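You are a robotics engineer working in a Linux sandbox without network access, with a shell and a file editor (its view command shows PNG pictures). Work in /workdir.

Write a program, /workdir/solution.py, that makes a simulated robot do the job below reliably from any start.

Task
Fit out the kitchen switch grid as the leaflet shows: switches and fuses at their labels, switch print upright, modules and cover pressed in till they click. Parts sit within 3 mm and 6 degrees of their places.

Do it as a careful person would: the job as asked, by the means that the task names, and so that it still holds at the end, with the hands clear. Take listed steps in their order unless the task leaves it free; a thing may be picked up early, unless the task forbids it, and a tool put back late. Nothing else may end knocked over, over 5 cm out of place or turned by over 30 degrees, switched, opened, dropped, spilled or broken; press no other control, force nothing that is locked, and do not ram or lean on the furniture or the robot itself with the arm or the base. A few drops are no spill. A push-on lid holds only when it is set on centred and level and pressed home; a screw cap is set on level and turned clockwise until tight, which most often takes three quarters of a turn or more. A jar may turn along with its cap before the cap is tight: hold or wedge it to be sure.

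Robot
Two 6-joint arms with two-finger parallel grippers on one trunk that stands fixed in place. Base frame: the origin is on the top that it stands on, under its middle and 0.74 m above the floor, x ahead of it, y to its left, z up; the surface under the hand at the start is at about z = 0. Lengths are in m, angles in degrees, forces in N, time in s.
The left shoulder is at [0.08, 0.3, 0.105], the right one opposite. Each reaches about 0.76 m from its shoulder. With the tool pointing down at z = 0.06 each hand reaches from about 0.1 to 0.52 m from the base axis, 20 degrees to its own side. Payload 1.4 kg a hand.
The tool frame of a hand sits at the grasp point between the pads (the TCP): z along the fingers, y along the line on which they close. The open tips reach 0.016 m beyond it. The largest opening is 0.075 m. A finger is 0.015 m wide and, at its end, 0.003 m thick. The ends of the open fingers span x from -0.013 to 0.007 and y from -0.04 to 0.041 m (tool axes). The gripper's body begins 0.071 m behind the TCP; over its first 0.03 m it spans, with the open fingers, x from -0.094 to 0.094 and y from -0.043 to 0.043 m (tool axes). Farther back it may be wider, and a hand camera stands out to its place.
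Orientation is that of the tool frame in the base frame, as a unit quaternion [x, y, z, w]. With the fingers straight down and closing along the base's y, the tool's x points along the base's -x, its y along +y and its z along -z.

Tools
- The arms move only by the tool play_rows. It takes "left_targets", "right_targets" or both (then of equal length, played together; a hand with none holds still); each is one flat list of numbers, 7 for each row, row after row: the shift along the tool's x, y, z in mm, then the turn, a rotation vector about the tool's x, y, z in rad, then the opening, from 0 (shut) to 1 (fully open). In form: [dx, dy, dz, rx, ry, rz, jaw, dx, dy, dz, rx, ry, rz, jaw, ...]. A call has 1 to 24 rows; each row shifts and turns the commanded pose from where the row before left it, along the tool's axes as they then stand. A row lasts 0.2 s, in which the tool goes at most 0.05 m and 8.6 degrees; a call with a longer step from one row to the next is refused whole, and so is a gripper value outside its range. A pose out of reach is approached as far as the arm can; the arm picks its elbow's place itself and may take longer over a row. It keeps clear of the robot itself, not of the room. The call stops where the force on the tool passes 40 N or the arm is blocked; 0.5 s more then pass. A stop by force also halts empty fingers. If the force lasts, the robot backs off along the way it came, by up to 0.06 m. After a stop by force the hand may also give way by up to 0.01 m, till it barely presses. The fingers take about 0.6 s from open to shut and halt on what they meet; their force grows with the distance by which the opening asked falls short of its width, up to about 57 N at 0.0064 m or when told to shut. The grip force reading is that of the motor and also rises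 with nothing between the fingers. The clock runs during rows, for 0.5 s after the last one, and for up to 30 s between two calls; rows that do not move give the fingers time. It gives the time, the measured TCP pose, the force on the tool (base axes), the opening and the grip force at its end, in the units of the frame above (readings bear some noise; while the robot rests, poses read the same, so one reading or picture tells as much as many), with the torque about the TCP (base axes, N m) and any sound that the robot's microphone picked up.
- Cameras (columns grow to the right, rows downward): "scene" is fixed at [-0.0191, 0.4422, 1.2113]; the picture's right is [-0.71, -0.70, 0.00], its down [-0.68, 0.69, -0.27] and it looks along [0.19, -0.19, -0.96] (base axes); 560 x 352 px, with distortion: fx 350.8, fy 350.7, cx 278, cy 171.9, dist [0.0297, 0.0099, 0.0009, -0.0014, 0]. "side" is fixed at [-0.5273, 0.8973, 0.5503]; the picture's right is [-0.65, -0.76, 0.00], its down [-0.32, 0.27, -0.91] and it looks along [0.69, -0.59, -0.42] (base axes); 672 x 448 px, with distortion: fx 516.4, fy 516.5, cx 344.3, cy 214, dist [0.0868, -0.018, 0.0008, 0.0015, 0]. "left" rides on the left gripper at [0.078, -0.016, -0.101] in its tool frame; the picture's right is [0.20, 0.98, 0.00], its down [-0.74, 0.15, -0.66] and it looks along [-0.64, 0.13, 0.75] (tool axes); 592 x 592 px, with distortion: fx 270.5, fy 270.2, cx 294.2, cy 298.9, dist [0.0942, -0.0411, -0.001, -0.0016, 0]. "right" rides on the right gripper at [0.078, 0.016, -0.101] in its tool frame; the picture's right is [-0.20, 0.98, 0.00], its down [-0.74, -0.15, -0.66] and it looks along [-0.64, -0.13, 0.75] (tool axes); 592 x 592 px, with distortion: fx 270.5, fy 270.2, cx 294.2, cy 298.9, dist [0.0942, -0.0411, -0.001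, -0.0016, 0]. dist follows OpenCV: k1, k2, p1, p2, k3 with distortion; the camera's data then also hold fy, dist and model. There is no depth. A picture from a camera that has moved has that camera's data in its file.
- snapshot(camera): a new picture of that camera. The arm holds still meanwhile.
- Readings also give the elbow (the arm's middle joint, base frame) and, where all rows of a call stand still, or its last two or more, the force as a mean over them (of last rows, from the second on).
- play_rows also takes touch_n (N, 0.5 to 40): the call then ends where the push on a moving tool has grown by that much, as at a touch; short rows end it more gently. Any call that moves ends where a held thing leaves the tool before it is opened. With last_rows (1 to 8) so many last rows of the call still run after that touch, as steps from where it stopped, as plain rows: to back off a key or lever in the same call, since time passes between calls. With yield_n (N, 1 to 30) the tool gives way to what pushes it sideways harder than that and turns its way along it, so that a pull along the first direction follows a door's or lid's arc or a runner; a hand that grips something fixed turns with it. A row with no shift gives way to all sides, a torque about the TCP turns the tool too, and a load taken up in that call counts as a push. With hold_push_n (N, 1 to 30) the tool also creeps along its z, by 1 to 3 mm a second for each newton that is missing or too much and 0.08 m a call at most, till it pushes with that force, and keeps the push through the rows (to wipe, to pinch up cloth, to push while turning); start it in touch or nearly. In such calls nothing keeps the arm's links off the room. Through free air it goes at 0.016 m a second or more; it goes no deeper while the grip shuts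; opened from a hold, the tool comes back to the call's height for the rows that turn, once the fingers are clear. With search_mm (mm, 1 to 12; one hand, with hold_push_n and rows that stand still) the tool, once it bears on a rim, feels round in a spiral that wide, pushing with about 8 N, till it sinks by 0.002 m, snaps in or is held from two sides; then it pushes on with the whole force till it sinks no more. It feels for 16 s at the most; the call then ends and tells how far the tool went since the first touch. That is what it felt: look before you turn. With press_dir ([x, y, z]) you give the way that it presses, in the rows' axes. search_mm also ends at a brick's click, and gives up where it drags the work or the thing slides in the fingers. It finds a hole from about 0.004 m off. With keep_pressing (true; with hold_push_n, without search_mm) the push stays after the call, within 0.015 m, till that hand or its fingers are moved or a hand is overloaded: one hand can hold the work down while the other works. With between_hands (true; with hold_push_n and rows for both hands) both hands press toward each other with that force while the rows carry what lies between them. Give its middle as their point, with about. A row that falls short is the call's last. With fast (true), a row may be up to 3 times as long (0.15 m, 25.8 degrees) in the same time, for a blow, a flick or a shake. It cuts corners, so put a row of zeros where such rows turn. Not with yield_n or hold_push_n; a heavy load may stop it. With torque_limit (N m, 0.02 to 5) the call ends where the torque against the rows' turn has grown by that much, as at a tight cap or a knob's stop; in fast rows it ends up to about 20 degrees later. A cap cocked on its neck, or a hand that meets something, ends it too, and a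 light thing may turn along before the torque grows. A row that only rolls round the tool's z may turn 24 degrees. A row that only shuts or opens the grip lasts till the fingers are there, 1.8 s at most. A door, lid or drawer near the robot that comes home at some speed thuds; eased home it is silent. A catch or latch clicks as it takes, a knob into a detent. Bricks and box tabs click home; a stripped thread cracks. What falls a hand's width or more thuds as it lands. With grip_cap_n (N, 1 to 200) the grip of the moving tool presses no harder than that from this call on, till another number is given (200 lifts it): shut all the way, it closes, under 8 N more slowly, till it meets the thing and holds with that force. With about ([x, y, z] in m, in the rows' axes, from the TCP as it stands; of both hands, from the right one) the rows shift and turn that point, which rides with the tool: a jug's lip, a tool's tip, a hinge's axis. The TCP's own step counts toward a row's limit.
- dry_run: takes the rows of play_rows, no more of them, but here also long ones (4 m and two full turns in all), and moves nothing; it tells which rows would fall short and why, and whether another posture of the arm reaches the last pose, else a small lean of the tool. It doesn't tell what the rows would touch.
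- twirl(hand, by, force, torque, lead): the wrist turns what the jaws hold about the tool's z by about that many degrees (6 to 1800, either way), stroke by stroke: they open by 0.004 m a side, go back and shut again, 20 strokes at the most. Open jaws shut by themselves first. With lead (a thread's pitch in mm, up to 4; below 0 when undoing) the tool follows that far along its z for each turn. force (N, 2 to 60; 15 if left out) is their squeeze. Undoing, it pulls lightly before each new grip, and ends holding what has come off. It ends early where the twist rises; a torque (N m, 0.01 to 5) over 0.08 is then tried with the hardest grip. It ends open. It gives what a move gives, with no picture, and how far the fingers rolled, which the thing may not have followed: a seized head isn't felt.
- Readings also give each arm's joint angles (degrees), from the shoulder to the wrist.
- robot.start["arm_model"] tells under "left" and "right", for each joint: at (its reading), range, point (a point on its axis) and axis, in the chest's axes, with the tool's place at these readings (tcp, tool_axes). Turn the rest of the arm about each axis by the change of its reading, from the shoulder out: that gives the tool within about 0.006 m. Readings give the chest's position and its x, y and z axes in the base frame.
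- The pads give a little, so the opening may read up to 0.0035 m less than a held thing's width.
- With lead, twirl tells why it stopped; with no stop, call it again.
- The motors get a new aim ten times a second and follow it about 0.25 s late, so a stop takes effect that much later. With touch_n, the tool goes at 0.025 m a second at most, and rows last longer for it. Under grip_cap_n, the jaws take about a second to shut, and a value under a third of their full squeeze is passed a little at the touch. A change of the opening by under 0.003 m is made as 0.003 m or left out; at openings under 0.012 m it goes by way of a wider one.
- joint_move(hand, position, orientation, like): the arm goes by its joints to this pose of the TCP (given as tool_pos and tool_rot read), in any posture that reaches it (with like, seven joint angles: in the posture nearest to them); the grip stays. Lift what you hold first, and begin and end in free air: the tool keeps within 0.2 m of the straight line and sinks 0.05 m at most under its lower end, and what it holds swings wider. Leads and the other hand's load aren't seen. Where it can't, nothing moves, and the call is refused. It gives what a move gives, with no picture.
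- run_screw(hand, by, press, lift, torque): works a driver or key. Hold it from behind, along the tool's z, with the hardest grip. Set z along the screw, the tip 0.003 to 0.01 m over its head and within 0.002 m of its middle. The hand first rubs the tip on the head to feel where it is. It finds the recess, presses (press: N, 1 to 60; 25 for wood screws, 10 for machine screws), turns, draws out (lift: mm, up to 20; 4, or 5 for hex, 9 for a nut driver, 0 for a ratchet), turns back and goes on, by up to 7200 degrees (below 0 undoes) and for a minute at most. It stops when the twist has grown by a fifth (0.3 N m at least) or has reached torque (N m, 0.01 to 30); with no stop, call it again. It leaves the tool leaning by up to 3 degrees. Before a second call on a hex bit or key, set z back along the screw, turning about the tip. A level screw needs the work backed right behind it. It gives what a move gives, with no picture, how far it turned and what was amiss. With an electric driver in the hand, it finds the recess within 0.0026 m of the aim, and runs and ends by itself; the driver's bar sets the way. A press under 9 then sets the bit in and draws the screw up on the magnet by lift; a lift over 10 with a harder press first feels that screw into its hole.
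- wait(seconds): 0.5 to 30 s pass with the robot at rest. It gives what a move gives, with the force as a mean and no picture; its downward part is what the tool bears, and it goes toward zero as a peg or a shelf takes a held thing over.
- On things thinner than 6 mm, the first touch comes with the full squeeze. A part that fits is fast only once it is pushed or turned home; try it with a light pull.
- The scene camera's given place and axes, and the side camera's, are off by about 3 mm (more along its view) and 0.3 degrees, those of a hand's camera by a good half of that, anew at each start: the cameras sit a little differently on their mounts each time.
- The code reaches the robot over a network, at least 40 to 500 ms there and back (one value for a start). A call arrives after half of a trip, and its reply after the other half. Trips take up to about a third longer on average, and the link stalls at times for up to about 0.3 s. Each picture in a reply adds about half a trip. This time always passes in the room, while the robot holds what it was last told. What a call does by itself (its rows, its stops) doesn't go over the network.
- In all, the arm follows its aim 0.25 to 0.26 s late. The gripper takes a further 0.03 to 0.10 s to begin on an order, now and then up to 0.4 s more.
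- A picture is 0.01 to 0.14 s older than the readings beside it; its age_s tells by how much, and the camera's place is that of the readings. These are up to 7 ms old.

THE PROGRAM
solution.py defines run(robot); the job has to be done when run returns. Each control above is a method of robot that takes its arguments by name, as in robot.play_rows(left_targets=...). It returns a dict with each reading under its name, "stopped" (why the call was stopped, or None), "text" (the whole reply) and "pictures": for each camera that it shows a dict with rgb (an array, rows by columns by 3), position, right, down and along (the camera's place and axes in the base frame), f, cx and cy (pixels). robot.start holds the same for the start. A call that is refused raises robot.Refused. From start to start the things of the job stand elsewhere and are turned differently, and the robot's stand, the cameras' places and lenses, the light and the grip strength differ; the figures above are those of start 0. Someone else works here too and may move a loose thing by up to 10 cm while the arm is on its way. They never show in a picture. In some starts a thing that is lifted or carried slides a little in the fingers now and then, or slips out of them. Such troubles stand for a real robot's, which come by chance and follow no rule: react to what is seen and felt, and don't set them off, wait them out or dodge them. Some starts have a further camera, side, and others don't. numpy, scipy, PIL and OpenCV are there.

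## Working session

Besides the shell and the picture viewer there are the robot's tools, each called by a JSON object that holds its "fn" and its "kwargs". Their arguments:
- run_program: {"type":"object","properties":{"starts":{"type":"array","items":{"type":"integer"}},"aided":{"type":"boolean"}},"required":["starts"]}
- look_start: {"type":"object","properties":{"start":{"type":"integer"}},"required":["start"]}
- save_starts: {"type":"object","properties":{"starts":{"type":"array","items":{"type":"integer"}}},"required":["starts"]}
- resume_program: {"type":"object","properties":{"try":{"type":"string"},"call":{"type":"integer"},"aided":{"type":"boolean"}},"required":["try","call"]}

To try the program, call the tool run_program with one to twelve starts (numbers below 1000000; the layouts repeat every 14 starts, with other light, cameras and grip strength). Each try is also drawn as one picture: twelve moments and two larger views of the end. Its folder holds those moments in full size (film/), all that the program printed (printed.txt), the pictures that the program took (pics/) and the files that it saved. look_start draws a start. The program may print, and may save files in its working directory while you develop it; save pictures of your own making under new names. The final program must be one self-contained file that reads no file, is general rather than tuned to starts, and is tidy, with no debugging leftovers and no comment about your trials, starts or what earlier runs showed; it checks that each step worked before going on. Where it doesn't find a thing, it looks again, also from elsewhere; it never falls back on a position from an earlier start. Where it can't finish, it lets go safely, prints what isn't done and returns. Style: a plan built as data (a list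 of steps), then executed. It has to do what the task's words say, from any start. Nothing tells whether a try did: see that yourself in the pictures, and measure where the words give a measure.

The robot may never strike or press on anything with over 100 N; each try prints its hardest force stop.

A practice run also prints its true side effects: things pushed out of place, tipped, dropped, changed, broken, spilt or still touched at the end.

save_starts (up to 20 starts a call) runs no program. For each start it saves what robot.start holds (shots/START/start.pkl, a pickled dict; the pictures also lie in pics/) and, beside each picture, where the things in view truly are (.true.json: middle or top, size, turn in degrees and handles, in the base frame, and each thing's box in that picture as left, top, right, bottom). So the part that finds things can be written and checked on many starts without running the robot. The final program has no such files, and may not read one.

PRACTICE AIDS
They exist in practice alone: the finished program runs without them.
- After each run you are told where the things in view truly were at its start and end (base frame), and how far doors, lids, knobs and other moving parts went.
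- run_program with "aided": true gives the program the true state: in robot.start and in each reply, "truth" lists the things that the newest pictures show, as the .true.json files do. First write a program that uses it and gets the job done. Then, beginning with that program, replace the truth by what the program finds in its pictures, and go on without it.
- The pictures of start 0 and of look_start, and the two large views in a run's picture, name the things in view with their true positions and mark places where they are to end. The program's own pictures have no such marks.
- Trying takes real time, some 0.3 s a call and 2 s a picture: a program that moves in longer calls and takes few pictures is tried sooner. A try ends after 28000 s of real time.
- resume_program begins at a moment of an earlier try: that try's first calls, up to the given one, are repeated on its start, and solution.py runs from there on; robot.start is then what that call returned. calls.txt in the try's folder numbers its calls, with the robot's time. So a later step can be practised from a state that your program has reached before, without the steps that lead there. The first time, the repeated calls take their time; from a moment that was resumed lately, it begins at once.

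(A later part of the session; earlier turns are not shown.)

```bash
cd /workdir; cat parts/70_*.py parts/80_*.py; cat src/harness.py
```

```text
# ---------------------------------------------------------------- handling the things

Take = namedtuple("Take", "cost arm grip")
GRASPED = spread(1.5, 0.5, 1.5, 0.6, 0.4, 0.6)  # of a thing just taken, about the fingertips
SLID = spread(4, 0.5, 4, 0.7, 9, 0.7)           # and of one that has moved between them
AT_TIPS = shift(z=TIP)
APPROACH = 0.032
GAPE = 0.009                                    # by which the open jaws are wider than the thing
FINGER_CORNERS = np.vstack(draw_fingers(MM).corners[:4])
U = (MM, MM, MM, DEG, DEG, DEG)


def eased(form, goal, grip):
    """Where to let go of a thing that is to rest at the goal: tipped so that the tool need lean less."""
    back = -(goal @ grip.pose)[:3, 2]
    lean = np.arccos(np.clip(back[2], -1, 1))
    tip = np.clip(lean - 32 * DEG, 0, (form.sway if stands(goal) else 30) * DEG)
    W = about(goal[:3, 3], twist(untwist(swing(back, UP)) * tip / max(lean, DEG))) @ goal
    return shift(z=-lowest(form.shape, W)) @ W


class Load:
    """A thing in a hand. held is its pose in the tool's frame, stop where to set it down unless it may go onward."""

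    def __init__(self, thing, arm, held, origin, stop):
        self.thing, self.shape, self.arm, self.held = thing, thing.form.shape, arm, held
        self.origin, self.stop, self.onward = origin, stop, stop is None
        self.width, self.setbacks = arm.opening, 0
        self.view = self.mask = None

    def where(self):
        return self.arm.tool() @ self.held

    def grip(self):
        return Grip(inv(self.held), self.width, 0, 0)

    def lost(self):
        return self.arm.opening < self.width / 2

    def gauge(self, doubt):
        """Measures how it sits in the hand, and keeps the picture."""
        arm, view = self.arm, self.arm.snap()
        fit = view.track(self.shape, inv(arm.camera) @ self.held, doubt)
        log('gauge', round(fit.score, 2), untwist(inv(AT_TIPS) @ arm.camera @ fit.T @ inv(self.held) @ AT_TIPS) / U, arm.opening)
        self.held, self.view = arm.camera @ fit.T, view
        self.mask = view.outline(self.shape, fit.T, 1) > view.outline(draw_fingers(arm.opening), inv(arm.camera), 3)
        arm.outline = np.vstack([FINGERTIPS, move(self.held, np.vstack(self.shape.corners))])

    def check(self):
        """Makes sure that it still sits as it did. Gives the view, with the load as a blocker."""
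        if self.lost():
            raise Trouble(f"the {self.thing.name} has slipped out")
        view = self.arm.snap()
        drift = view.drift(self.view, self.mask)
        log('drift', drift)
        if drift > 1.3:
            raise Trouble(f"the {self.thing.name} has slid in the fingers")
        view.blockers += self.shape.placed(inv(self.arm.camera) @ self.held)
        return view


class Handler(Finder):
    """Gets things into a hand, upright and within reach of their seats in the grid."""

    def __init__(self, robot):
        super().__init__(robot)
        self.load = None
        self.leads = {}     # where each kind of thing was last left

    def strain(self, arm, W, grip):
        """How awkward it is for the arm to come down on a thing at W with this grip."""
        T = W @ grip.pose
        if T[2, 2] > -0.6 or abs(T[2, 1]) > 0.5:
            return NEVER
        fingers = FINGER_CORNERS + np.sign(FINGER_CORNERS) * (0, grip.width / 2 + 0.005, 0)
        q = arm.solve(T)
        if (not self.allows(arm, q) or not self.allows(arm, arm.solve(shift(z=0.045) @ T))
                or self.room(move(T, fingers), -3 * MM).min() < 1.5 * MM):
            return NEVER
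        reach = distance_across(T[:3, 3], arm.links.base)
        return (8 * (1 + T[2, 2]) + 10 * max(reach - 0.35, 0) + 10 * max(abs(q[5]) - 105 * DEG, 0)
                + 150 * max(0.02 - self.clearance(arm, q), 0) + 1.5 * self.crowding(move(T, GRIPPER_BODY)))

    def feasible(self, take, W):
        """Asks the robot about a grip that brings the gripper near its body."""
        arm, T = take.arm, W @ take.grip.pose
        if self.clearance(arm, arm.solve(T)) > 0.03:
            return True
        arm.jaw = (take.grip.width + GAPE) / WIDEST
        stops = [arm.solve(shift(x, y, z) @ T) for z in (APPROACH, -0.003) for x, y, _ in ring(0.004, 0.004, 0)]
        return all(q is not None for q in stops) and arm.accepts(self.route(arm, stops[0]), stops)

    def takes(self, W, grips):
        """The ways to take up a thing at W, the best first."""
        takes = [Take(self.strain(arm, W, grip) + 0.5 * (not arm.busy) + 2 * (not arm.calibrated)
                      + 3 * (grip.askew > 0) + grip.askew / 20, arm, grip)
                 for arm in self.arms for grip in grips if stands(W) or not grip.askew]
        return sorted((take for take in takes if take.cost < NEVER), key=lambda take: take.cost)

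    def direct(self, thing, W, seats):
        """The ways to take the thing at W straight to one of its seats, the best first."""
        takes = self.takes(W, [grip for grip in thing.form.grips if grip.cost < NEVER and stands(W)])
        takes = [Take(cost + grip.cost + 2 * min(self.strain(arm, self.grid @ seat, grip) for seat in seats), arm, grip)
                 for cost, arm, grip in takes]
        return sorted((take for take in takes if take.cost < 12), key=lambda take: take.cost)

    def onward_cost(self, thing, W, seats):
        """Of taking the thing at W to a seat or, if it lies, of standing it up on the spot."""
        if stands(W):
            return min([NEVER] + [take.cost for take in self.direct(thing, W, seats)])
        upright = about(W[:3, 3], swing(W[:3, 2], UP)) @ W
        return 10 + min([NEVER] + [cost + self.strain(arm, eased(thing.form, upright, grip), grip)
                                   for cost, arm, grip in self.takes(W, thing.form.grips)])

    def free_places(self, arm, seat, size):
        """Places on the bench that are not known to be taken, those handiest for this arm and for the seat first."""
        places = lattice(np.arange(0.16, 0.53 - size, 0.02), np.arange(-0.7, 0.7, 0.02))
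        strain = {each: np.abs(np.linalg.norm(places - each.links.base, axis=1) - 0.28) for each in self.arms}
        fitters = [each for each in self.arms
                   if each is self.main or distance_across((self.grid @ seat)[:3, 3], each.links.base) < 0.41]
        costs = (strain[arm] + 2 * np.min([strain[each] for each in fitters], 0)
                 + 0.1 * np.linalg.norm(places - self.grid[:3, 3], axis=1))
        chosen = []
        for place in places[np.argsort(costs)]:
            if (self.on_bench(place) and (np.abs(move(inv(self.grid), place)[:2]) > np.add((0.125, 0.095), size)).any()
                    and all(distance_across(place, other) > 0.07 for other in chosen) and self.bare(place, size) is not False):
                chosen.append(place)
                yield place

    def best_stopover(self, thing, W, takes, seats, size):
        """The take and the pose in which to set the thing down that cost least, with the way onward."""
        form, options = thing.form, []
        rests = [resting(form.shape, R) for R in [np.eye(4), *(() if stands(W) else form.tumbles[:4])]]
        for place in itertools.islice(self.free_places(takes[0].arm, seats[0], size), 6):
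            unseen = 0 if self.bare(place, size) else NEVER if self.load else 0.5
            for yaw, rest in itertools.product(np.arange(8) * np.pi / 4, rests):
                goal = shift(*place) @ turn(z=yaw) @ rest
                options.append(min(((unseen + take.cost + self.strain(take.arm, eased(form, goal, take.grip), take.grip),
                                     take, goal) for take in takes), key=lambda option: option[0]))
        best = NEVER, None, None
        for cost, take, goal in sorted(options, key=lambda option: option[0]):
            if cost + 10 * (not stands(goal)) < best[0]:
                best = min(best, (cost + self.onward_cost(thing, goal, seats), take, goal), key=lambda option: option[0])
        log('relay', best[0], best[1] and (best[1].arm.hand, best[1].grip.lean, best[1].grip.width, best[2][:3, 3], best[2][:3, 2]))
        return best[1:]

    def stopover(self, thing, W, takes, seats):
        """With which of these takes to move the thing at W, and where to let go, so that it can go on to its seat."""
        size = max(0.04, 0.9 * radius(thing.form.shape))
        for _ in range(5 if takes else 0):
            take, goal = self.best_stopover(thing, W, takes, seats, size)
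            if take is None:
                break
            if not self.load:
                self.inspect(goal[:3, 3])
            if self.bare(goal[:3, 3], size) is not False:
                return take, eased(thing.form, goal, take.grip)
        raise Trouble(f"there is no way to bring the {thing.name} within reach")

    def pick(self, thing, W, take, stop=None):
        """Takes the thing up from where it rests."""
        (_, arm, grip), shape, above = take, thing.form.shape, shift(z=APPROACH)
        perched = apart(W, squared(thing.form, W))[1] > 3 * DEG
        self.calibrate(arm)
        arm.jaw = (grip.width + GAPE) / WIDEST
        self.travel(arm, arm.solve(above @ W @ grip.pose))
        for _ in range(3):
            W = self.measure(arm, arm.snap(), shape, W, level(ON_BENCH + perched * spread(0, 0, 1, 3, 3, 0), W), good=0.25)
            if W is None:
                raise Trouble(f"the {thing.name} is no longer where it was")
            distance, angle = apart(arm.tool(), above @ W @ grip.pose)
            log('pick', distance, angle / DEG)
            if distance < 0.008 and angle < 6 * DEG:
                break
            arm.glide(above @ W @ grip.pose)
        arm.glide(shift(z=0.02) @ W @ grip.pose)
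        arm.glide(shift(z=0.002) @ W @ grip.pose)
        arm.settle(W @ grip.pose, (0, 0, TIP), 1.2 * MM)
        off = untwist(inv(arm.tool() @ AT_TIPS) @ W @ grip.pose @ AT_TIPS) * (1, 0, 1, 0, 1, 0)
        self.forget(move(W, middle(shape)))
        arm.set_jaws(0)
        arm.take_stock()
        log('opening', arm.opening, arm.force, off / U)
        width = arm.opening + 1.3 * MM
        if not (20 * MM < width if grip.askew else abs(width - grip.width) < 2.8 * MM):
            raise Trouble(f"the jaws did not close on the {thing.name}")
        self.clutter[self.cells(W[:3, 3], radius(shape) + 0.02)] = np.nan
        self.load = load = Load(thing, arm, AT_TIPS @ twist(off) @ inv(grip.pose @ AT_TIPS), W, stop)
        turned = spread(4, 4, 0, 0, 0, 0.6 * grip.askew) * (grip.askew > 0)
        load.gauge(carried(SLID if perched else GRASPED, inv(load.held) @ AT_TIPS) + turned)
        arm.glide(above @ arm.tool())

    def let_go(self, arm, wider=GAPE):
        arm.set_jaws(arm.opening + wider)
        self.load, arm.outline = None, FINGERTIPS
        arm.take_stock()
        arm.glide(shift(z=APPROACH) @ arm.tool())

    def push(self, arm, first, last):
        """Ramps a downward force on the fingertips up or down."""
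        forces = np.linspace(first, last, int(abs(last - first) / (1.5 if last > first else 8)) + 2)[1:]
        tips = move(arm.tool(), (0, 0, TIP))
        arm.follow([arm.goal] * len(forces), [arm.links.torques(arm.goal, tips, -force * UP) for force in forces])

    def set_down(self, goal):
        load, arm = self.load, self.load.arm
        home = goal @ inv(load.held)
        self.travel(arm, arm.solve(shift(z=0.015) @ home))
        load.check()
        arm.settle(shift(z=0.005) @ home, load.held[:3, 3], 3 * MM)
        arm.follow(arm.line(shift(z=-0.003) @ home, 0.002))
        self.push(arm, 0, 2)
        log('set down', untwist(inv(goal) @ load.where()) / U, arm.force)
        arm.follow([arm.q] * 2)
        self.leads[load.thing.name] = move(goal, middle(load.shape))
        self.let_go(arm)

    def take_up(self, thing, seats):
        """Finds the thing and picks it up: for one of its seats if that can be done, else for a stopover."""
        W = self.find(thing, self.leads.pop(thing.name, None))
        self.leads[thing.name] = move(W, middle(thing.form.shape))
        take, stop = next((take for take in self.direct(thing, W, seats) if self.feasible(take, W)), None), None
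        log(thing.name, W[:3, 3], yaw_of(W) / DEG, take and (take.arm.hand, take.cost, take.grip.lean), W[:3, 2])
        if take is None:
            takes = (take for take in self.takes(W, thing.form.grips)[:40] if self.feasible(take, W))
            take, stop = self.stopover(thing, W, list(itertools.islice(takes, 8 if stands(W) else 24)), seats)
        self.pick(thing, W, take, stop)
        del self.leads[thing.name]

    def fetch(self, thing, seats):
        """Gets the thing into a hand that can take it to one of its seats, and gives that seat."""
        for _ in range(6):
            if self.load is None:
                self.take_up(thing, seats)
            load = self.load
            strain, k = min((self.strain(load.arm, self.grid @ seat, load.grip()), k) for k, seat in enumerate(seats))
            if load.onward and strain < NEVER:
                return seats[k]
            if load.stop is None and thing.form is CARRIER:
                load.stop = self.stopover(thing, load.origin, [Take(0, load.arm, load.grip())], seats)[1]
            self.set_down(load.origin if load.stop is None else load.stop)
        raise Trouble(f"the {thing.name} does not come within reach")

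    def withdraw(self, arm):
        """Opens an empty hand and lifts it clear; where the robot will not go that way, it finds its own."""
        try:
            self.let_go(arm)
        except Trouble:
            arm.goal = self.raised(arm, arm.parked)
            arm.anchor()
            arm.take_stock()

    def recover(self):
        """After a trouble: notes where a load was lost, brings empty hands clear and measures anew how a load sits."""
        self.upset, load = True, self.load
        if load and load.lost():
            self.losses[load.thing.name] = [load.where()[:3, 3] * (1, 1, 0), load.origin[:3, 3]]
            self.load = load = None
        for arm in self.arms:
            if arm.busy and not (load and load.arm is arm):
                self.withdraw(arm)
        if load:
            load.setbacks += 1
            load.onward &= load.setbacks < 2
            self.travel(load.arm, load.arm.solve(shift(z=0.05) @ load.origin @ inv(load.held)))
            load.gauge(carried(SLID, inv(load.held) @ AT_TIPS))


# ---------------------------------------------------------------- the job

HOVER = 0.026                                   # of a plate over the grid, with the fingers just clear of the carriers
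HOPS = [(0, 0), (1.1, 0), (-1.1, 0), (0, 0.9), (0, -0.9)]   # mm off a slot, try after try

Step = namedtuple("Step", "words action arguments")
Laid = namedtuple("Laid", "arm q clicks")


class Job(Handler):
    def __init__(self, robot):
        super().__init__(robot)
        self.laid = None        # how the hand stood when it let go of a thing that is still to be pressed home

    def press(self, arm, most):
        """Presses harder and harder until something clicks, and eases off."""
        force, clicks = 0, arm.clicks
        with suppress(Trouble):
            while arm.clicks == clicks and force < most:
                step = 10 if not force else 5 if arm.force[2] < 30 else 2.5
                self.push(arm, force, force + step)
                force += step
                log('    press', force, arm.tool()[:3, 3] / MM, arm.force, arm.clicks - clicks)
            self.push(arm, force, 0)

    def align(self, seat, height, within):
        """Brings the load so high over its seat, by sight. Gives the seat's pose as the arm sees it."""
        load, arm = self.load, self.load.arm
        for _ in range(6):
            grid = self.measure(arm, load.check(), self.assembly)
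            if grid is None:
                raise Trouble("the grid does not show clearly")
            miss = untwist(inv(shift(z=height) @ grid @ seat) @ load.where())
            log('miss', miss / U)
            if np.abs(miss[:2]).max() < within and abs(miss[2]) < 3 * MM and np.abs(miss[3:]).max() < DEG:
                break
            goal = shift(z=height) @ grid @ seat @ inv(load.held)
            if miss[2] > 0.008:
                arm.glide(shift(z=0.003) @ goal)
            arm.settle(goal, load.held[:3, 3], 0.7 * within)
        return grid @ seat

    def lower(self, W, height):
        """Lowers the load to so high over its seat at W. Gives the height that it has got to."""
        load, arm = self.load, self.load.arm
        arm.follow(arm.line(shift(z=height) @ W @ inv(load.held), 0.0025))
        log('   ', untwist(inv(W) @ load.where()) / U, arm.force, arm.clicks)
        return (inv(W) @ load.where())[2, 3]

    def insert(self, seat):
        """Pushes the load into its slot: a module till it clicks, a carrier till it is down."""
        load, arm, depth = self.load, self.load.arm, BODY * MM
        snaps = load.thing.form is not CARRIER
        self.travel(arm, arm.solve(shift(z=depth + 0.02) @ self.grid @ seat @ inv(load.held)))
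        for x, y in HOPS:
            W, clicks = self.align(seat @ shift(x * MM, y * MM), depth + 0.003, 0.6 * MM), arm.clicks
            with suppress(Trouble):
                if self.lower(W, 0.009) < 0.014:
                    self.lower(W, 0)
                    if arm.clicks == clicks:
                        self.press(arm, 55 if snaps else 10)
            log('   ', untwist(inv(W) @ load.where()) / U, arm.force, arm.clicks - clicks)
            if arm.clicks > clicks if snaps else (inv(W) @ load.where())[2, 3] < 0.004:
                return
            arm.glide(shift(z=depth + 0.005) @ W @ inv(load.held))
        raise Trouble(f"the {load.thing.name} does not go in")

    def seat_offset(self, arm, thing, seat, doubt):
        """Gives a seat's pose as the arm sees it, and how far from it the thing is seen to lie."""
        view, shape = arm.snap(), thing.form.shape
        fingers = view.blockers
        view.blockers = fingers + shape.placed(inv(view.T) @ self.grid @ seat)
        grid = self.measure(arm, view, self.assembly, good=0.25)
        if grid is None:
            raise Trouble("the grid does not show clearly")
        view.blockers = fingers + self.assembly.placed(inv(view.T) @ grid @ shift(z=-MM))
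        T = inv(view.T) @ grid @ seat
        fit = view.track(shape, T @ shift(z=0.002), doubt)
        log('lies', round(fit.score, 2), untwist(inv(T) @ fit.T) / U)
        return grid @ seat, inv(T) @ fit.T if fit.score > GOOD_FIT else None

    def press_home(self, thing, seat):
        """Looks at what was just laid in its place, and presses it down with the shut fingers till it is home.
        A plate that hangs on the modules is nudged on."""
        (arm, q, clicks), form = self.laid, thing.form
        top, pressed = bounds(form.shape)[1][2], form is CARRIER
        doubt = spread(0.4, 0.4, 4, 1, 1, 0.7) if form is CARRIER else spread(2, 2, 5, 4, 3, 1)
        attitude = pose(arm.tool(q)[:3, :3]) @ inv(AT_TIPS)
        for x in (0, 0, 0) if form is CARRIER else (0, 0, 0.04, -0.04, 0, 0.07, -0.07, 0):
            W, off = self.seat_offset(arm, thing, seat, doubt)
            if off is None:
                raise Trouble(f"the {thing.name} does not show in its place")
            hangs = move(off, form.face)[:, 2].max() > top + (0.003 if form is CARRIER else 0.005)
            if pressed and not hangs and (form is not COVER or arm.clicks > clicks):
                return
            home = shift(*move(W @ off, (x, 0, top))) @ attitude
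            arm.set_jaws(0)
            arm.glide(shift(z=0.025) @ home)
            arm.settle(shift(z=0.02) @ home, (0, 0, TIP), 1.5 * MM)
            arm.follow(arm.line(home, 0.004))
            log('touch', untwist(inv(home) @ arm.tool()) / U, arm.force, hangs)
            for reach in (1.5, 3) if hangs and form is not CARRIER else ():
                back = move(W, (x, 0, top)) - move(W @ off, (x, 0, top))
                arm.follow(arm.line(shift(*back[:2] * reach, -0.004) @ home, 0.001))
            self.press(arm, 55 if form is COVER and not hangs else 12)
            pressed = form is CARRIER or not hangs
            arm.glide(shift(z=0.045) @ home)
            if form is CARRIER and (inv(W) @ arm.tool())[2, 3] < 0:
                return
        raise Trouble(f"the {thing.name} does not go home")
"""Development wrapper: logs, overlays, checkpoints."""
import sys,pickle,json,time,traceback,io,os,numpy as np,cv2
import sol
from sol import *
np.set_printoptions(precision=2,suppress=True,linewidth=200)
CFG=json.load(open('/workdir/cfg.json'))
class Rec:
    def __init__(s,robot): s._r=robot; s.start=robot.start; s.Refused=robot.Refused; s.calls=[]; s.n=0; s.t=0; s.truth=None
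    def __getattr__(s,name):
        def f(**k):
            s.n+=1
            try: r=getattr(s._r,name)(**k)
            except s._r.Refused as e: s.calls.append((name,k,('refused',str(e)))); log('REFUSED',name,e); raise
            s.t=r.get('t',s.t); s.truth=r.get('truth',s.truth)
            c=dict(r); c['pictures']={a:{x:y for x,y in p.items() if x!='rgb'} for a,p in r.get('pictures',{}).items()}
            s.calls.append((name,k,c))
            if r.get('stopped'): log('STOPPED',r['stopped'])
            return r
        return f
REC=None; OUT=open('log.txt','w'); TRACKS=[]
def log(*a):
    print(f'[{REC.n if REC else 0}]',*[round(float(x),4) if isinstance(x,(float,np.floating)) else x for x in a],file=OUT,flush=True)
sol.log=log
_init=View.__init__
def init(s,*a,**k): _init(s,*a,**k); s.n=REC.n if REC else 0
View.__init__=init
_track=View.track
def track(s,shape,T,cov,*a,**k):
    f=_track(s,shape,T,cov,*a,**k); i=s.shown(shape,f.T)
    TRACKS.append(dict(n=s.n,T0=T,cov=cov,T=f.T,info=f.info,score=f.score,uv=s.pixels(move(f.T,shape.points[i])).astype(np.float32),npts=len(shape.points),q=getattr(s,'q',None),cam=s.T)); return f
View.track=track
_measure=Bench.measure
def measure(s,arm,view,shape,W=None,*a,**k):
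    W0=s.grid if W is None else W; r=_measure(s,arm,view,shape,W,*a,**k); t=TRACKS[-1]; t.update(hand=arm.hand,grid=W is None,ok=r is not None,mount=arm.camera)
    log('  measure','grid' if W is None else 'part',view.n,round(t['score'],2),untwist(inv(t['T0'])@t['T'])/(MM,MM,MM,DEG,DEG,DEG),'' if r is None or W is None else ('at',r[:3,3]*1000,round(yaw_of(r)/DEG,1)))
    return r
Bench.measure=measure
class P(pickle.Pickler):
    def persistent_id(s,o):
        if o is REC: return 'robot'
        for n in ('SWITCH','HOLDER','CARRIER','FRAME','COVER','GRID'):
            if o is getattr(sol,n): return n
class U(pickle.Unpickler):
    def persistent_load(s,i): return REC if i=='robot' else getattr(sol,i)
def gs(s): return {k:({} if k=='fields' else v) for k,v in s.__dict__.items() if k!='image'}
View.__getstate__=gs
def run(robot):
    global REC
    REC=Rec(robot); first=0; t0=time.time()
    if CFG.get('resume'):
        job,first,REC.n=U(open(CFG['resume'],'rb')).load()
    else: job=Job(REC)
    try:
        if CFG.get('script'):
            exec(open(CFG['script']).read(),dict(globals(),job=job,robot=REC)); return
        for k,(step,*args) in enumerate(PLAN):
            if k<first or (CFG.get('steps') and k not in CFG['steps']): continue
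            if CFG.get('ck',1): P(open(f'ck{k:02d}_{REC.n}.pkl','wb')).dump((job,k,REC.n))
            log('=== step',k,'t',REC.t,'real',round(time.time()-t0))
            if hasattr(job,'do'):
                if not job.do(step,*args): break
            else: step(job,*args)
            log('errors',*[a.errors/np.r_[[DEG]*12,sol.U,sol.U] for a in job.calibrated],'grid',job.grid[:3,3]*1000,round(yaw_of(job.grid)/DEG,1))
        if hasattr(job,'finish'): job.finish()
    except Exception: log(traceback.format_exc()); print(traceback.format_exc()[-600:])
    finally:
        log('end t',REC.t,'real',round(time.time()-t0),'cpu',round(time.process_time()))
        pickle.dump(dict(n0=REC.n-len(REC.calls),calls=REC.calls,tracks=TRACKS,start={k:v for k,v in robot.start.items()}),open('log.pkl','wb'))
```

```bash
cd /workdir; ls -la src/sol.py parts/; grep -n "def \|^class " src/sol.py | sed -n 95,200p; ls runs | tail -12
```

```text
-rw-r--r-- 1 agent agent 85343 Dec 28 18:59 src/sol.py

parts/:
total 116
drwxr-xr-x 2 agent agent  4096 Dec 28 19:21 .
drwxr-xr-x 9 agent agent  4096 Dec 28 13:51 ..
-rw-r--r-- 1 agent agent  2573 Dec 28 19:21 10_geometry.py
-rw-r--r-- 1 agent agent  7925 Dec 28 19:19 20_shapes.py
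-rw-r--r-- 1 agent agent 12391 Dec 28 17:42 30_vision.py
-rw-r--r-- 1 agent agent 10278 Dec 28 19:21 40_things.py
-rw-r--r-- 1 agent agent 12422 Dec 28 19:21 50_arm.py
-rw-r--r-- 1 agent agent 12183 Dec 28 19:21 60_eyes.py
-rw-r--r-- 1 agent agent 14769 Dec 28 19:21 65_finder.py
-rw-r--r-- 1 agent agent 14426 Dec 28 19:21 70_job.py
-rw-r--r-- 1 agent agent  5995 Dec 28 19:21 80_plan.py
822:    def solve(self, T):
828:    def snap(self):
836:    def rows(self, path):
840:    def accepts(self, way, stops):
846:    def play(self, aims, **options):
865:    def follow(self, path, push=None):
874:    def take_stock(self):
881:    def line(self, T, step=0.012):
891:    def glide(self, T, step=0.012):
896:    def settle(self, T, point, within):
905:    def set_jaws(self, opening):
909:    def anchor(self):
937:def paint_match(view, W):
947:def gap(points, a, b):
953:class Bench:
956:    def __init__(self, robot):
963:    def other(self, arm):
966:    def scene(self, picture=None):
977:    def measure(self, arm, view, shape, W=None, doubt=0, good=GOOD_FIT, **search):
1001:    def clearance(self, arm, q):
1011:    def allows(self, arm, q, spare=3 * DEG, clearance=-0.015):
1019:    def room(self, points, cover):
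1026:    def raised(self, arm, q):
1035:    def lifted(self, arm, q):
1046:    def route(self, arm, goal):
1054:    def travel(self, arm, goal):
1063:    def park(self, arm):
1069:    def viewpoint(self, arm, place, spin=0.0):
1086:    def look(self, arm, place, spin=0.0):
1094:    def grid_hints(self, view):
1103:    def calibrate(self, arm):
1133:def print_contrast(view, T):
1140:def upright(view, form, T):
1145:def genuine(view, thing, fit):
1168:class Finder(Bench):
1171:    def __init__(self, robot):
1176:    def find_grid(self):
1184:    def look(self, arm, place, spin=0.0):
1192:    def inspect(self, place):
1199:    def survey(self, view):
1207:    def cells(self, place, size):
1212:    def bare(self, place, size):
1219:    def guesses(self, view, thing):
1232:    def recognise(self, view, thing, guesses):
1243:    def on_grid(self, place):
1246:    def on_bench(self, place):
1252:    def hints(self, view, thing, near=None):
1260:    def sightings(self, thing, least=0.0):
1273:    def forget(self, place):
1277:    def places_to_look(self, thing):
1291:    def find(self, thing, lead=None):
1324:class Load:
1327:    def __init__(self, thing, arm, held, origin, stop):
1333:    def where(self):
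1336:    def grip(self):
1339:    def lost(self):
1342:    def gauge(self, doubt):
1351:    def check(self):
1364:class Job(Finder):
1365:    def __init__(self, robot):
1369:    def strain(self, arm, W, grip):
1383:    def feasible(self, take, W):
1395:    def takes(self, thing, W, grips=None):
1401:    def direct(self, thing, W, seats):
1408:    def free_places(self, arm, seat, size):
1421:    def stopover(self, thing, takes, seats):
1443:    def pick(self, thing, W, take, stop=None):
1476:    def let_go(self, arm, wider=0.009):
1482:    def set_down(self, goal):
1495:    def push(self, arm, first, last):
1501:    def press(self, arm, most):
1512:    def align(self, seat, height, within):
1529:    def best_seat(self, seats):
1533:    def lower(self, W, height):
1540:    def insert(self, seat):
1557:    def proud(self, arm, thing, seat):
1571:    def fetch(self, thing, seats):
1592:    def fit(self, thing, seats):
1599:    def lay(self, thing, seat):
1608:    def plate_offset(self, arm, thing, seat):
1624:    def press_home(self, thing, seat):
1651:    def recover(self):
1665:    def do(self, step, *args):
1676:    def finish(self):
1682:def slot(column, row, z):
1697:def log(*a):
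017_start0
018_start0
019_start1
019_start12
019_start2
019_start3
020_start16
020_start17
020_start20
020_start26
021_start5
021_start8
```

```bash
cd /workdir; cat runs/020_start16/log.txt | awk '/=== step 17/,0' | cut -c1-220 | head -150; cat w/s.sh; cat w/lib.py
```

```text
[638] === step 17 t 1028.7 real 1113
[638]   genuine 589 5 A fuse carrier black [ 0.19 -0.17] [ 0.49  0.71 -1.14 -0.1   0.  ]
[640]   genuine 640 5 A fuse carrier black [ 0.2  -0.16] [ 0.52  0.62 -1.32 -0.15  0.  ]
[640]   measure part 640 0.5 [ 0.61  0.22 -0.05 -0.06  0.06  0.68] ('at', array([ 195.27, -164.43,    7.76]), np.float64(-178.0))
[641] 5 A fuse carrier [ 0.2  -0.16  0.01] -178.049 ('left', np.float64(3.315808167413592), -10)
[644]   measure part 644 0.68 [-0.17  0.65 -0.54  0.02 -0.06 -1.5 ] ('at', array([ 195.46, -165.03,    7.33]), np.float64(-179.6))
[644] pick 0.0083 1.8571
[646]   measure part 646 0.64 [ 0.13  0.31 -0.22  0.02 -0.09  0.32] ('at', array([ 195.37, -165.3 ,    7.16]), np.float64(-179.2))
[646] pick 0.0012 0.3652
[654] opening 0.03 [ 0.6 -1.3  0. ] [-0.35 -0.   -0.76  0.   -0.04  0.  ]
[655] gauge 0.46 [-0.01  0.11 -0.15 -0.07 -0.37  0.02] 0.03
[659] drift 0.0
[659]   measure grid 659 0.54 [-0.35 -0.1   0.08  0.06  0.09  0.05] 
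[659] miss [-1.54 -2.74 17.79  0.01 -0.4   0.08]
[665] drift 0.0
[665]   measure grid 665 0.54 [-0.19 -0.2  -0.04  0.07  0.1   0.09] 
[665] miss [-0.31 -0.11 -0.23 -0.04 -0.01  0.07]
[666]     [ 0.77  0.59  8.17  0.15 -0.2   0.2 ] [ 1.  -0.8  0.8] 12
[667]     [ 1.12  0.25  0.45  0.07 -0.18  0.1 ] [ 0.4 -0.7  0.5] 12
[668]     press 10 [232.05 161.35  74.89] [-0.1  0.8  9.5] 0
[669]     [ 1.19  0.24 -1.21  0.14 -0.25  0.19] [ 0.5 -0.9  1.9] 0
[672]   measure grid 672 0.53 [-0.14 -0.25  0.43 -0.    0.13  0.08] 
[672] seated 0.55 [ 0.21 -0.36  5.12  0.73  0.31  0.22]
[672] errors [ 0.19  0.08  0.5   1.55  1.02 -0.44  0.    0.08 -0.05  0.74  0.85  0.    9.09 -1.71 -1.8  -0.19 -0.97  0.   -0.02  0.19 -1.01 -0.09  0.14 -0.02] [ 0.18  0.43  0.3   2.06 -0.05  2.89  0.    0.01  0.03 -0.1  
[672] === step 18 t 1080.7 real 1174
[672]   genuine 640 13 A fuse carrier brown [ 0.24 -0.16] [ 0.44  0.49 -0.96  0.2   0.  ]
[674]   genuine 674 13 A fuse carrier brown [ 0.24 -0.16] [ 0.51  0.43 -1.04  0.2   0.  ]
[674]   measure part 674 0.49 [ 0.17  0.27 -0.17 -0.07  0.15 -0.08] ('at', array([ 242.1 , -164.24,    7.91]), np.float64(-179.9))
[674] 13 A fuse carrier [ 0.24 -0.16  0.01] -179.8687 ('left', np.float64(2.8611180483339647), -10)
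[676]   measure part 676 0.54 [ 0.45  0.6  -0.04  0.03 -0.06  0.22] ('at', array([ 241.7 , -164.78,    7.87]), np.float64(-179.7))
[676] pick 0.0021 0.1864
[680] opening 0.03 [ 1.8 -5.3  1.2] [-0.53 -0.    0.26 -0.   -0.03 -0.  ]
[681] gauge 0.55 [-0.05 -0.13 -0.36 -0.09 -0.34  0.29] 0.03
[685] drift 0.0
[685]   measure grid 685 0.54 [-0.01 -0.06  0.1   0.05  0.13  0.04] 
[685] miss [-0.38 -0.92 16.62  0.22 -0.37  0.01]
[694] drift 0.0
[694]   measure grid 694 0.53 [ 0.13 -0.33  0.21 -0.    0.16 -0.01] 
[694] miss [ 0.24  0.39  0.31  0.12 -0.07  0.19]
[695]     [ 1.67 -0.38  8.69  0.14 -0.09 -0.27] [0.8 0.3 0.3] 12
[696]     [ 1.59 -0.33 -0.09  0.02  0.08 -0.27] [0.2 0.1 0.5] 12
[697]     press 10 [231.85 134.43  75.9 ] [ 1.7  1.2 10.9] 0
[698]     [ 1.29 -0.94 -1.14 -0.17  0.18 -0.51] [ 1.4 -0.3  1.6] 0
[701]   measure grid 701 0.54 [ 0.43 -0.35  0.46 -0.07  0.15 -0.02] 
[701] seated 0.71 [ 0.02 -0.35  0.31  0.77  0.49  0.07]
[701] errors [ 0.21  0.05  0.52  1.53  1.01 -0.45  0.    0.08 -0.05  0.77  0.84  0.    9.16 -1.49 -1.69 -0.19 -0.95  0.   -0.02  0.17 -0.81 -0.08  0.14 -0.02] [ 0.18  0.43  0.29  2.05 -0.05  2.89  0.    0.01  0.03 -0.1  
[701] === step 19 t 1124.5 real 1226
[701]   genuine 268 locking frame black [ 0.42 -0.06] [ 0.52  0.64  0.01 -0.15  0.  ]
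[701]   genuine 181 locking frame black [0.43 0.52] [ 0.57  0.88 -1.18 -0.14  0.  ]
[704]   genuine 704 locking frame black [0.43 0.52] [ 0.63  0.78 -0.78 -0.18  0.  ]
[704]   measure part 704 0.64 [ 0.01  0.01 -0.02 -0.07 -0.07 -0.  ] ('at', array([427.9 , 521.51,  16.6 ]), np.float64(-83.7))
[704] locking frame [0.43 0.52 0.02] -83.7005 ('left', np.float64(0.7949560822445343), 0)
[706]   measure part 706 0.68 [-0.06  0.98  0.21 -0.06  0.03 -0.01] ('at', array([428.79, 521.7 ,  16.79]), np.float64(-83.7))
[706] pick 0.0043 0.2101
[714] opening 0.0314 [-0.3 -0.6  0.5] [ 0.42  0.   -0.42 -0.    0.12 -0.  ]
[715] gauge 0.67 [ 0.3  -0.17 -0.1  -0.05 -0.24 -0.26] 0.0314
[719] drift 0.2828
[719]   measure grid 719 0.59 [ 0.25  0.84  0.18 -0.15  0.06 -0.11] 
[719] miss [-3.78  1.15 17.55 -0.25  0.57 -0.26]
[723] drift 0.4
[723]   measure grid 723 0.53 [-0.18  0.36  0.12 -0.08 -0.19  0.07] 
[723] miss [ 0.23  0.3  -0.41  0.01 -0.4  -0.08]
[725] errors [ 0.22  0.03  0.54  1.49  1.02 -0.46  0.    0.08 -0.04  0.78  0.82  0.    8.85 -1.54 -1.58 -0.18 -0.96  0.   -0.04  0.11 -0.81 -0.08  0.14 -0.01] [ 0.18  0.44  0.28  2.05 -0.06  2.88  0.    0.01  0.03 -0.1  
[725] === step 20 t 1167.0 real 1276
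[727]   measure grid 727 0.6 [-0.46 -0.08  0.59 -0.3   0.33 -0.04] 
[727] lies 0.69 [-0.09 -0.25 -0.78  0.91 -0.37 -0.56]
[730] touch [-0.24  0.66  0.62  0.21  0.16 -0.02] [ 0.1 -0.9  2.3] False
[731]     press 10 [265.5  202.39  67.14] [-0.4 -0.3 12. ] 0
[732]     press 15 [265.24 202.19  66.77] [ 1.1 -0.6 15.8] 0
[735]   measure grid 735 0.61 [-0.27 -0.16  0.24 -0.33  0.14 -0.  ] 
[735] lies 0.64 [-0.12 -0.07 -0.63  0.54 -0.19 -0.49]
[735] errors [ 0.22 -0.01  0.49  1.46  1.   -0.47  0.    0.08 -0.03  0.75  0.83  0.    8.71 -1.49 -1.79 -0.19 -0.96  0.   -0.05  0.1  -0.83 -0.1   0.14 -0.01] [ 0.17  0.44  0.28  2.05 -0.06  2.86  0.    0.01  0.03 -0.1  
[735] === step 21 t 1179.2 real 1309
[735]   genuine 704 cover white [0.43 0.52] [ 0.2   0.57 -0.76 -0.18  0.  ]
[735]   genuine 611 cover white [ 0.44 -0.02] [ 0.41  0.55  0.07 -0.1   0.  ]
[735]   genuine 611 cover white [ 0.42 -0.05] [ 0.61  0.79  0.12 -0.11  0.  ]
[737]   genuine 737 cover white [ 0.42 -0.06] [ 0.49  0.57  0.41 -0.19  0.  ]
[737]   measure part 737 0.74 [-4.26  0.03 -0.03 -0.01  0.25  0.32] ('at', array([419.93, -56.73,  16.15]), np.float64(-89.6))
[737] cover [ 0.42 -0.06  0.02] -89.5971 ('left', np.float64(4.958527176499043), 20)
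[739]   measure part 739 0.78 [ 0.75  0.01  0.88  0.14 -0.1   0.02] ('at', array([419.89, -57.41,  16.79]), np.float64(-89.6))
[739] pick 0.0036 0.4578
[743] opening 0.0314 [ 3.  -2.9  0. ] [-0.11 -0.   -0.5   0.    0.    0.  ]
[744] gauge 0.74 [-0.33 -0.13 -0.59 -0.02 -0.08 -0.04] 0.0314
[747] drift 0.2828
[747]   measure grid 747 0.56 [-0.37 -0.24  0.04 -0.24 -0.01  0.05] 
[747] miss [-1.61 -0.68 14.96  0.66  0.3  -0.18]
[756] drift 0.2828
[756]   measure grid 756 0.57 [-0.12 -0.57 -0.1  -0.34 -0.02 -0.08] 
[756] miss [-0.37 -0.76 -0.32  0.11 -0.03  0.55]
[764] drift 0.2828
[764]   measure grid 764 0.55 [ 0.53 -0.31  0.13 -0.19 -0.18 -0.06] 
[764] miss [-0.35  0.33  0.05  0.11  0.26 -0.05]
[766] errors [ 0.21 -0.09  0.45  1.41  1.03 -0.49  0.    0.08 -0.03  0.69  0.83  0.    8.66 -1.5  -1.83 -0.17 -0.93  0.   -0.05  0.08 -0.72 -0.11  0.15  0.01] [ 0.15  0.45  0.27  2.05 -0.07  2.84  0.    0.01  0.03 -0.1  
[766] === step 22 t 1219.5 real 1353
[768]   measure grid 768 0.58 [-0.02  0.1   0.67  0.02  0.17 -0.  ] 
[768] lies 0.82 [ 0.61 -0.18  0.41  0.45 -0.34  0.  ]
[771] touch [-0.89  0.54 -1.41 -0.14 -0.    0.11] [0.  0.4 5.1] False
[772]     press 10 [265.43 207.56  74.86] [ 0.8 -0.1 13.8] 0
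[773]     press 15 [265.05 207.78  74.32] [-0.7  0.5 17.6] 0
[774]     press 20 [263.54 208.55  71.07] [ 1.9  1.1 20.7] 1
[777]   measure grid 777 0.6 [ 0.07 -0.08  0.01 -0.2  -0.06 -0.04] 
[777] lies 0.8 [ 0.33 -0.29 -0.32  0.63 -0.11  0.03]
[777] errors [ 0.21 -0.1   0.39  1.42  1.03 -0.5   0.    0.08 -0.02  0.67  0.82  0.    8.63 -1.5  -2.06 -0.17 -0.93  0.   -0.06  0.06 -0.82 -0.11  0.15  0.01] [ 0.15  0.45  0.27  2.05 -0.07  2.83  0.    0.01  0.03 -0.1  
[779] end t 1241.3 real 1375 cpu 126
#!/bin/bash
# summary of a run's tries
for d in /workdir/runs/$(printf %03d $1)_start${2:-*}; do echo "== $(basename $d): $(grep -E '=== step' $d/log.txt | awk '{printf "%s@%s ", $4, $1}' | tr -d '[]')"; grep -E "TROUBLE|STOPPED|REFUSED|Error|end t|relay" $d/log.txt | cut -c1-130 | head -${3:-14}; done
import sys,pickle,glob,json; sys.path.insert(0,'/workdir/src')
from sol import *
import sol
np.set_printoptions(precision=2,suppress=True,linewidth=200)
U=(MM,MM,MM,DEG,DEG,DEG)
class Run:
    def __init__(s,n,st='*'):
        s.dir=glob.glob(f'/workdir/runs/{n:03d}_start{st}')[0]; s.L=L=pickle.load(open(s.dir+'/log.pkl','rb')); s.n0=L.get('n0',0)
        s.F=dict(zip([i for i,c in enumerate(L['calls'],s.n0+1) if c[0]=='snapshot'][::-1],sorted([f for f in glob.glob(s.dir+'/pics/*.png') if '/000_' not in f],key=lambda f:int(f.split('/')[-1].split('_')[0]))[::-1]))
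    def call(s,n): return s.L['calls'][n-1-s.n0]
    def tracks(s,n): return [t for t in s.L['tracks'] if t['n']==n]
    def view(s,n,T=None):
        c=s.call(n); cam=c[1]['camera']; p=dict(c[2]['pictures'][cam]); p['rgb']=cv2.imread(s.F[n])[...,::-1].copy()
        tr=s.tracks(n); v=View(p,T if T is not None else tr[-1]['cam'] if tr else None); v.n=n; v.hand=cam
        if cam!='scene':
            v.mount=[t['mount'] for t in s.L['tracks'] if t.get('hand')==cam][-1]
            v.opening=next(s.call(k)[2][cam+'_opening'] for k in range(n,0,-1) if cam+'_opening' in s.call(k)[2])
            v.blockers=draw_fingers(v.opening).placed(inv(v.mount))
        return v
def overlay(v,items,half=45,sc=5,at=None):
    """items: (shape,T); crop about the first item"""
    c=v.pixels(move(items[0][1],middle(items[0][0]))[None])[0] if at is None else np.array(at)
    M=np.array([[sc,0,-(c[0]-half)*sc],[0,sc,-(c[1]-half)*sc]],float)
    im=cv2.warpAffine((255*(v.rgb[...,::-1]/255)**.8).astype(np.uint8),M,(int(2*half*sc),)*2,flags=cv2.INTER_CUBIC)
    for (sh,T),col in zip(items,[(0,255,0),(255,0,255),(255,255,0)]*9):
        for u in v.pixels(move(T,sh.points[v.shown(sh,T)]))@M[:,:2].T+M[:,2]: cv2.circle(im,tuple(int(round(a)) for a in u),1,col,-1)
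    im=im[::-1,::-1].copy(); cv2.putText(im,str(v.n),(3,16),0,.6,(0,255,255),1); return im
def sheet(ims,cols,f='/workdir/w/a.png'):
    ims=ims+[ims[0]*0]*(-len(ims)%cols); cv2.imwrite(f,np.vstack([np.hstack(ims[k:k+cols]) for k in range(0,len(ims),cols)]))
import os
def load_ck(run,st,k):
    f=glob.glob(f'/workdir/runs/{run:03d}_start{st}/ck{k:02d}_*.pkl')[0]
    class Un(pickle.Unpickler):
        def persistent_load(s,i): return None if i=='robot' else getattr(sol,i)
    return Un(open(f,'rb')).load()[0]
def load_pk(f):
    class Un(pickle.Unpickler):
        def persistent_load(s,i): return None if i=='robot' else getattr(sol,i)
    return Un(open(f,'rb')).load()
```

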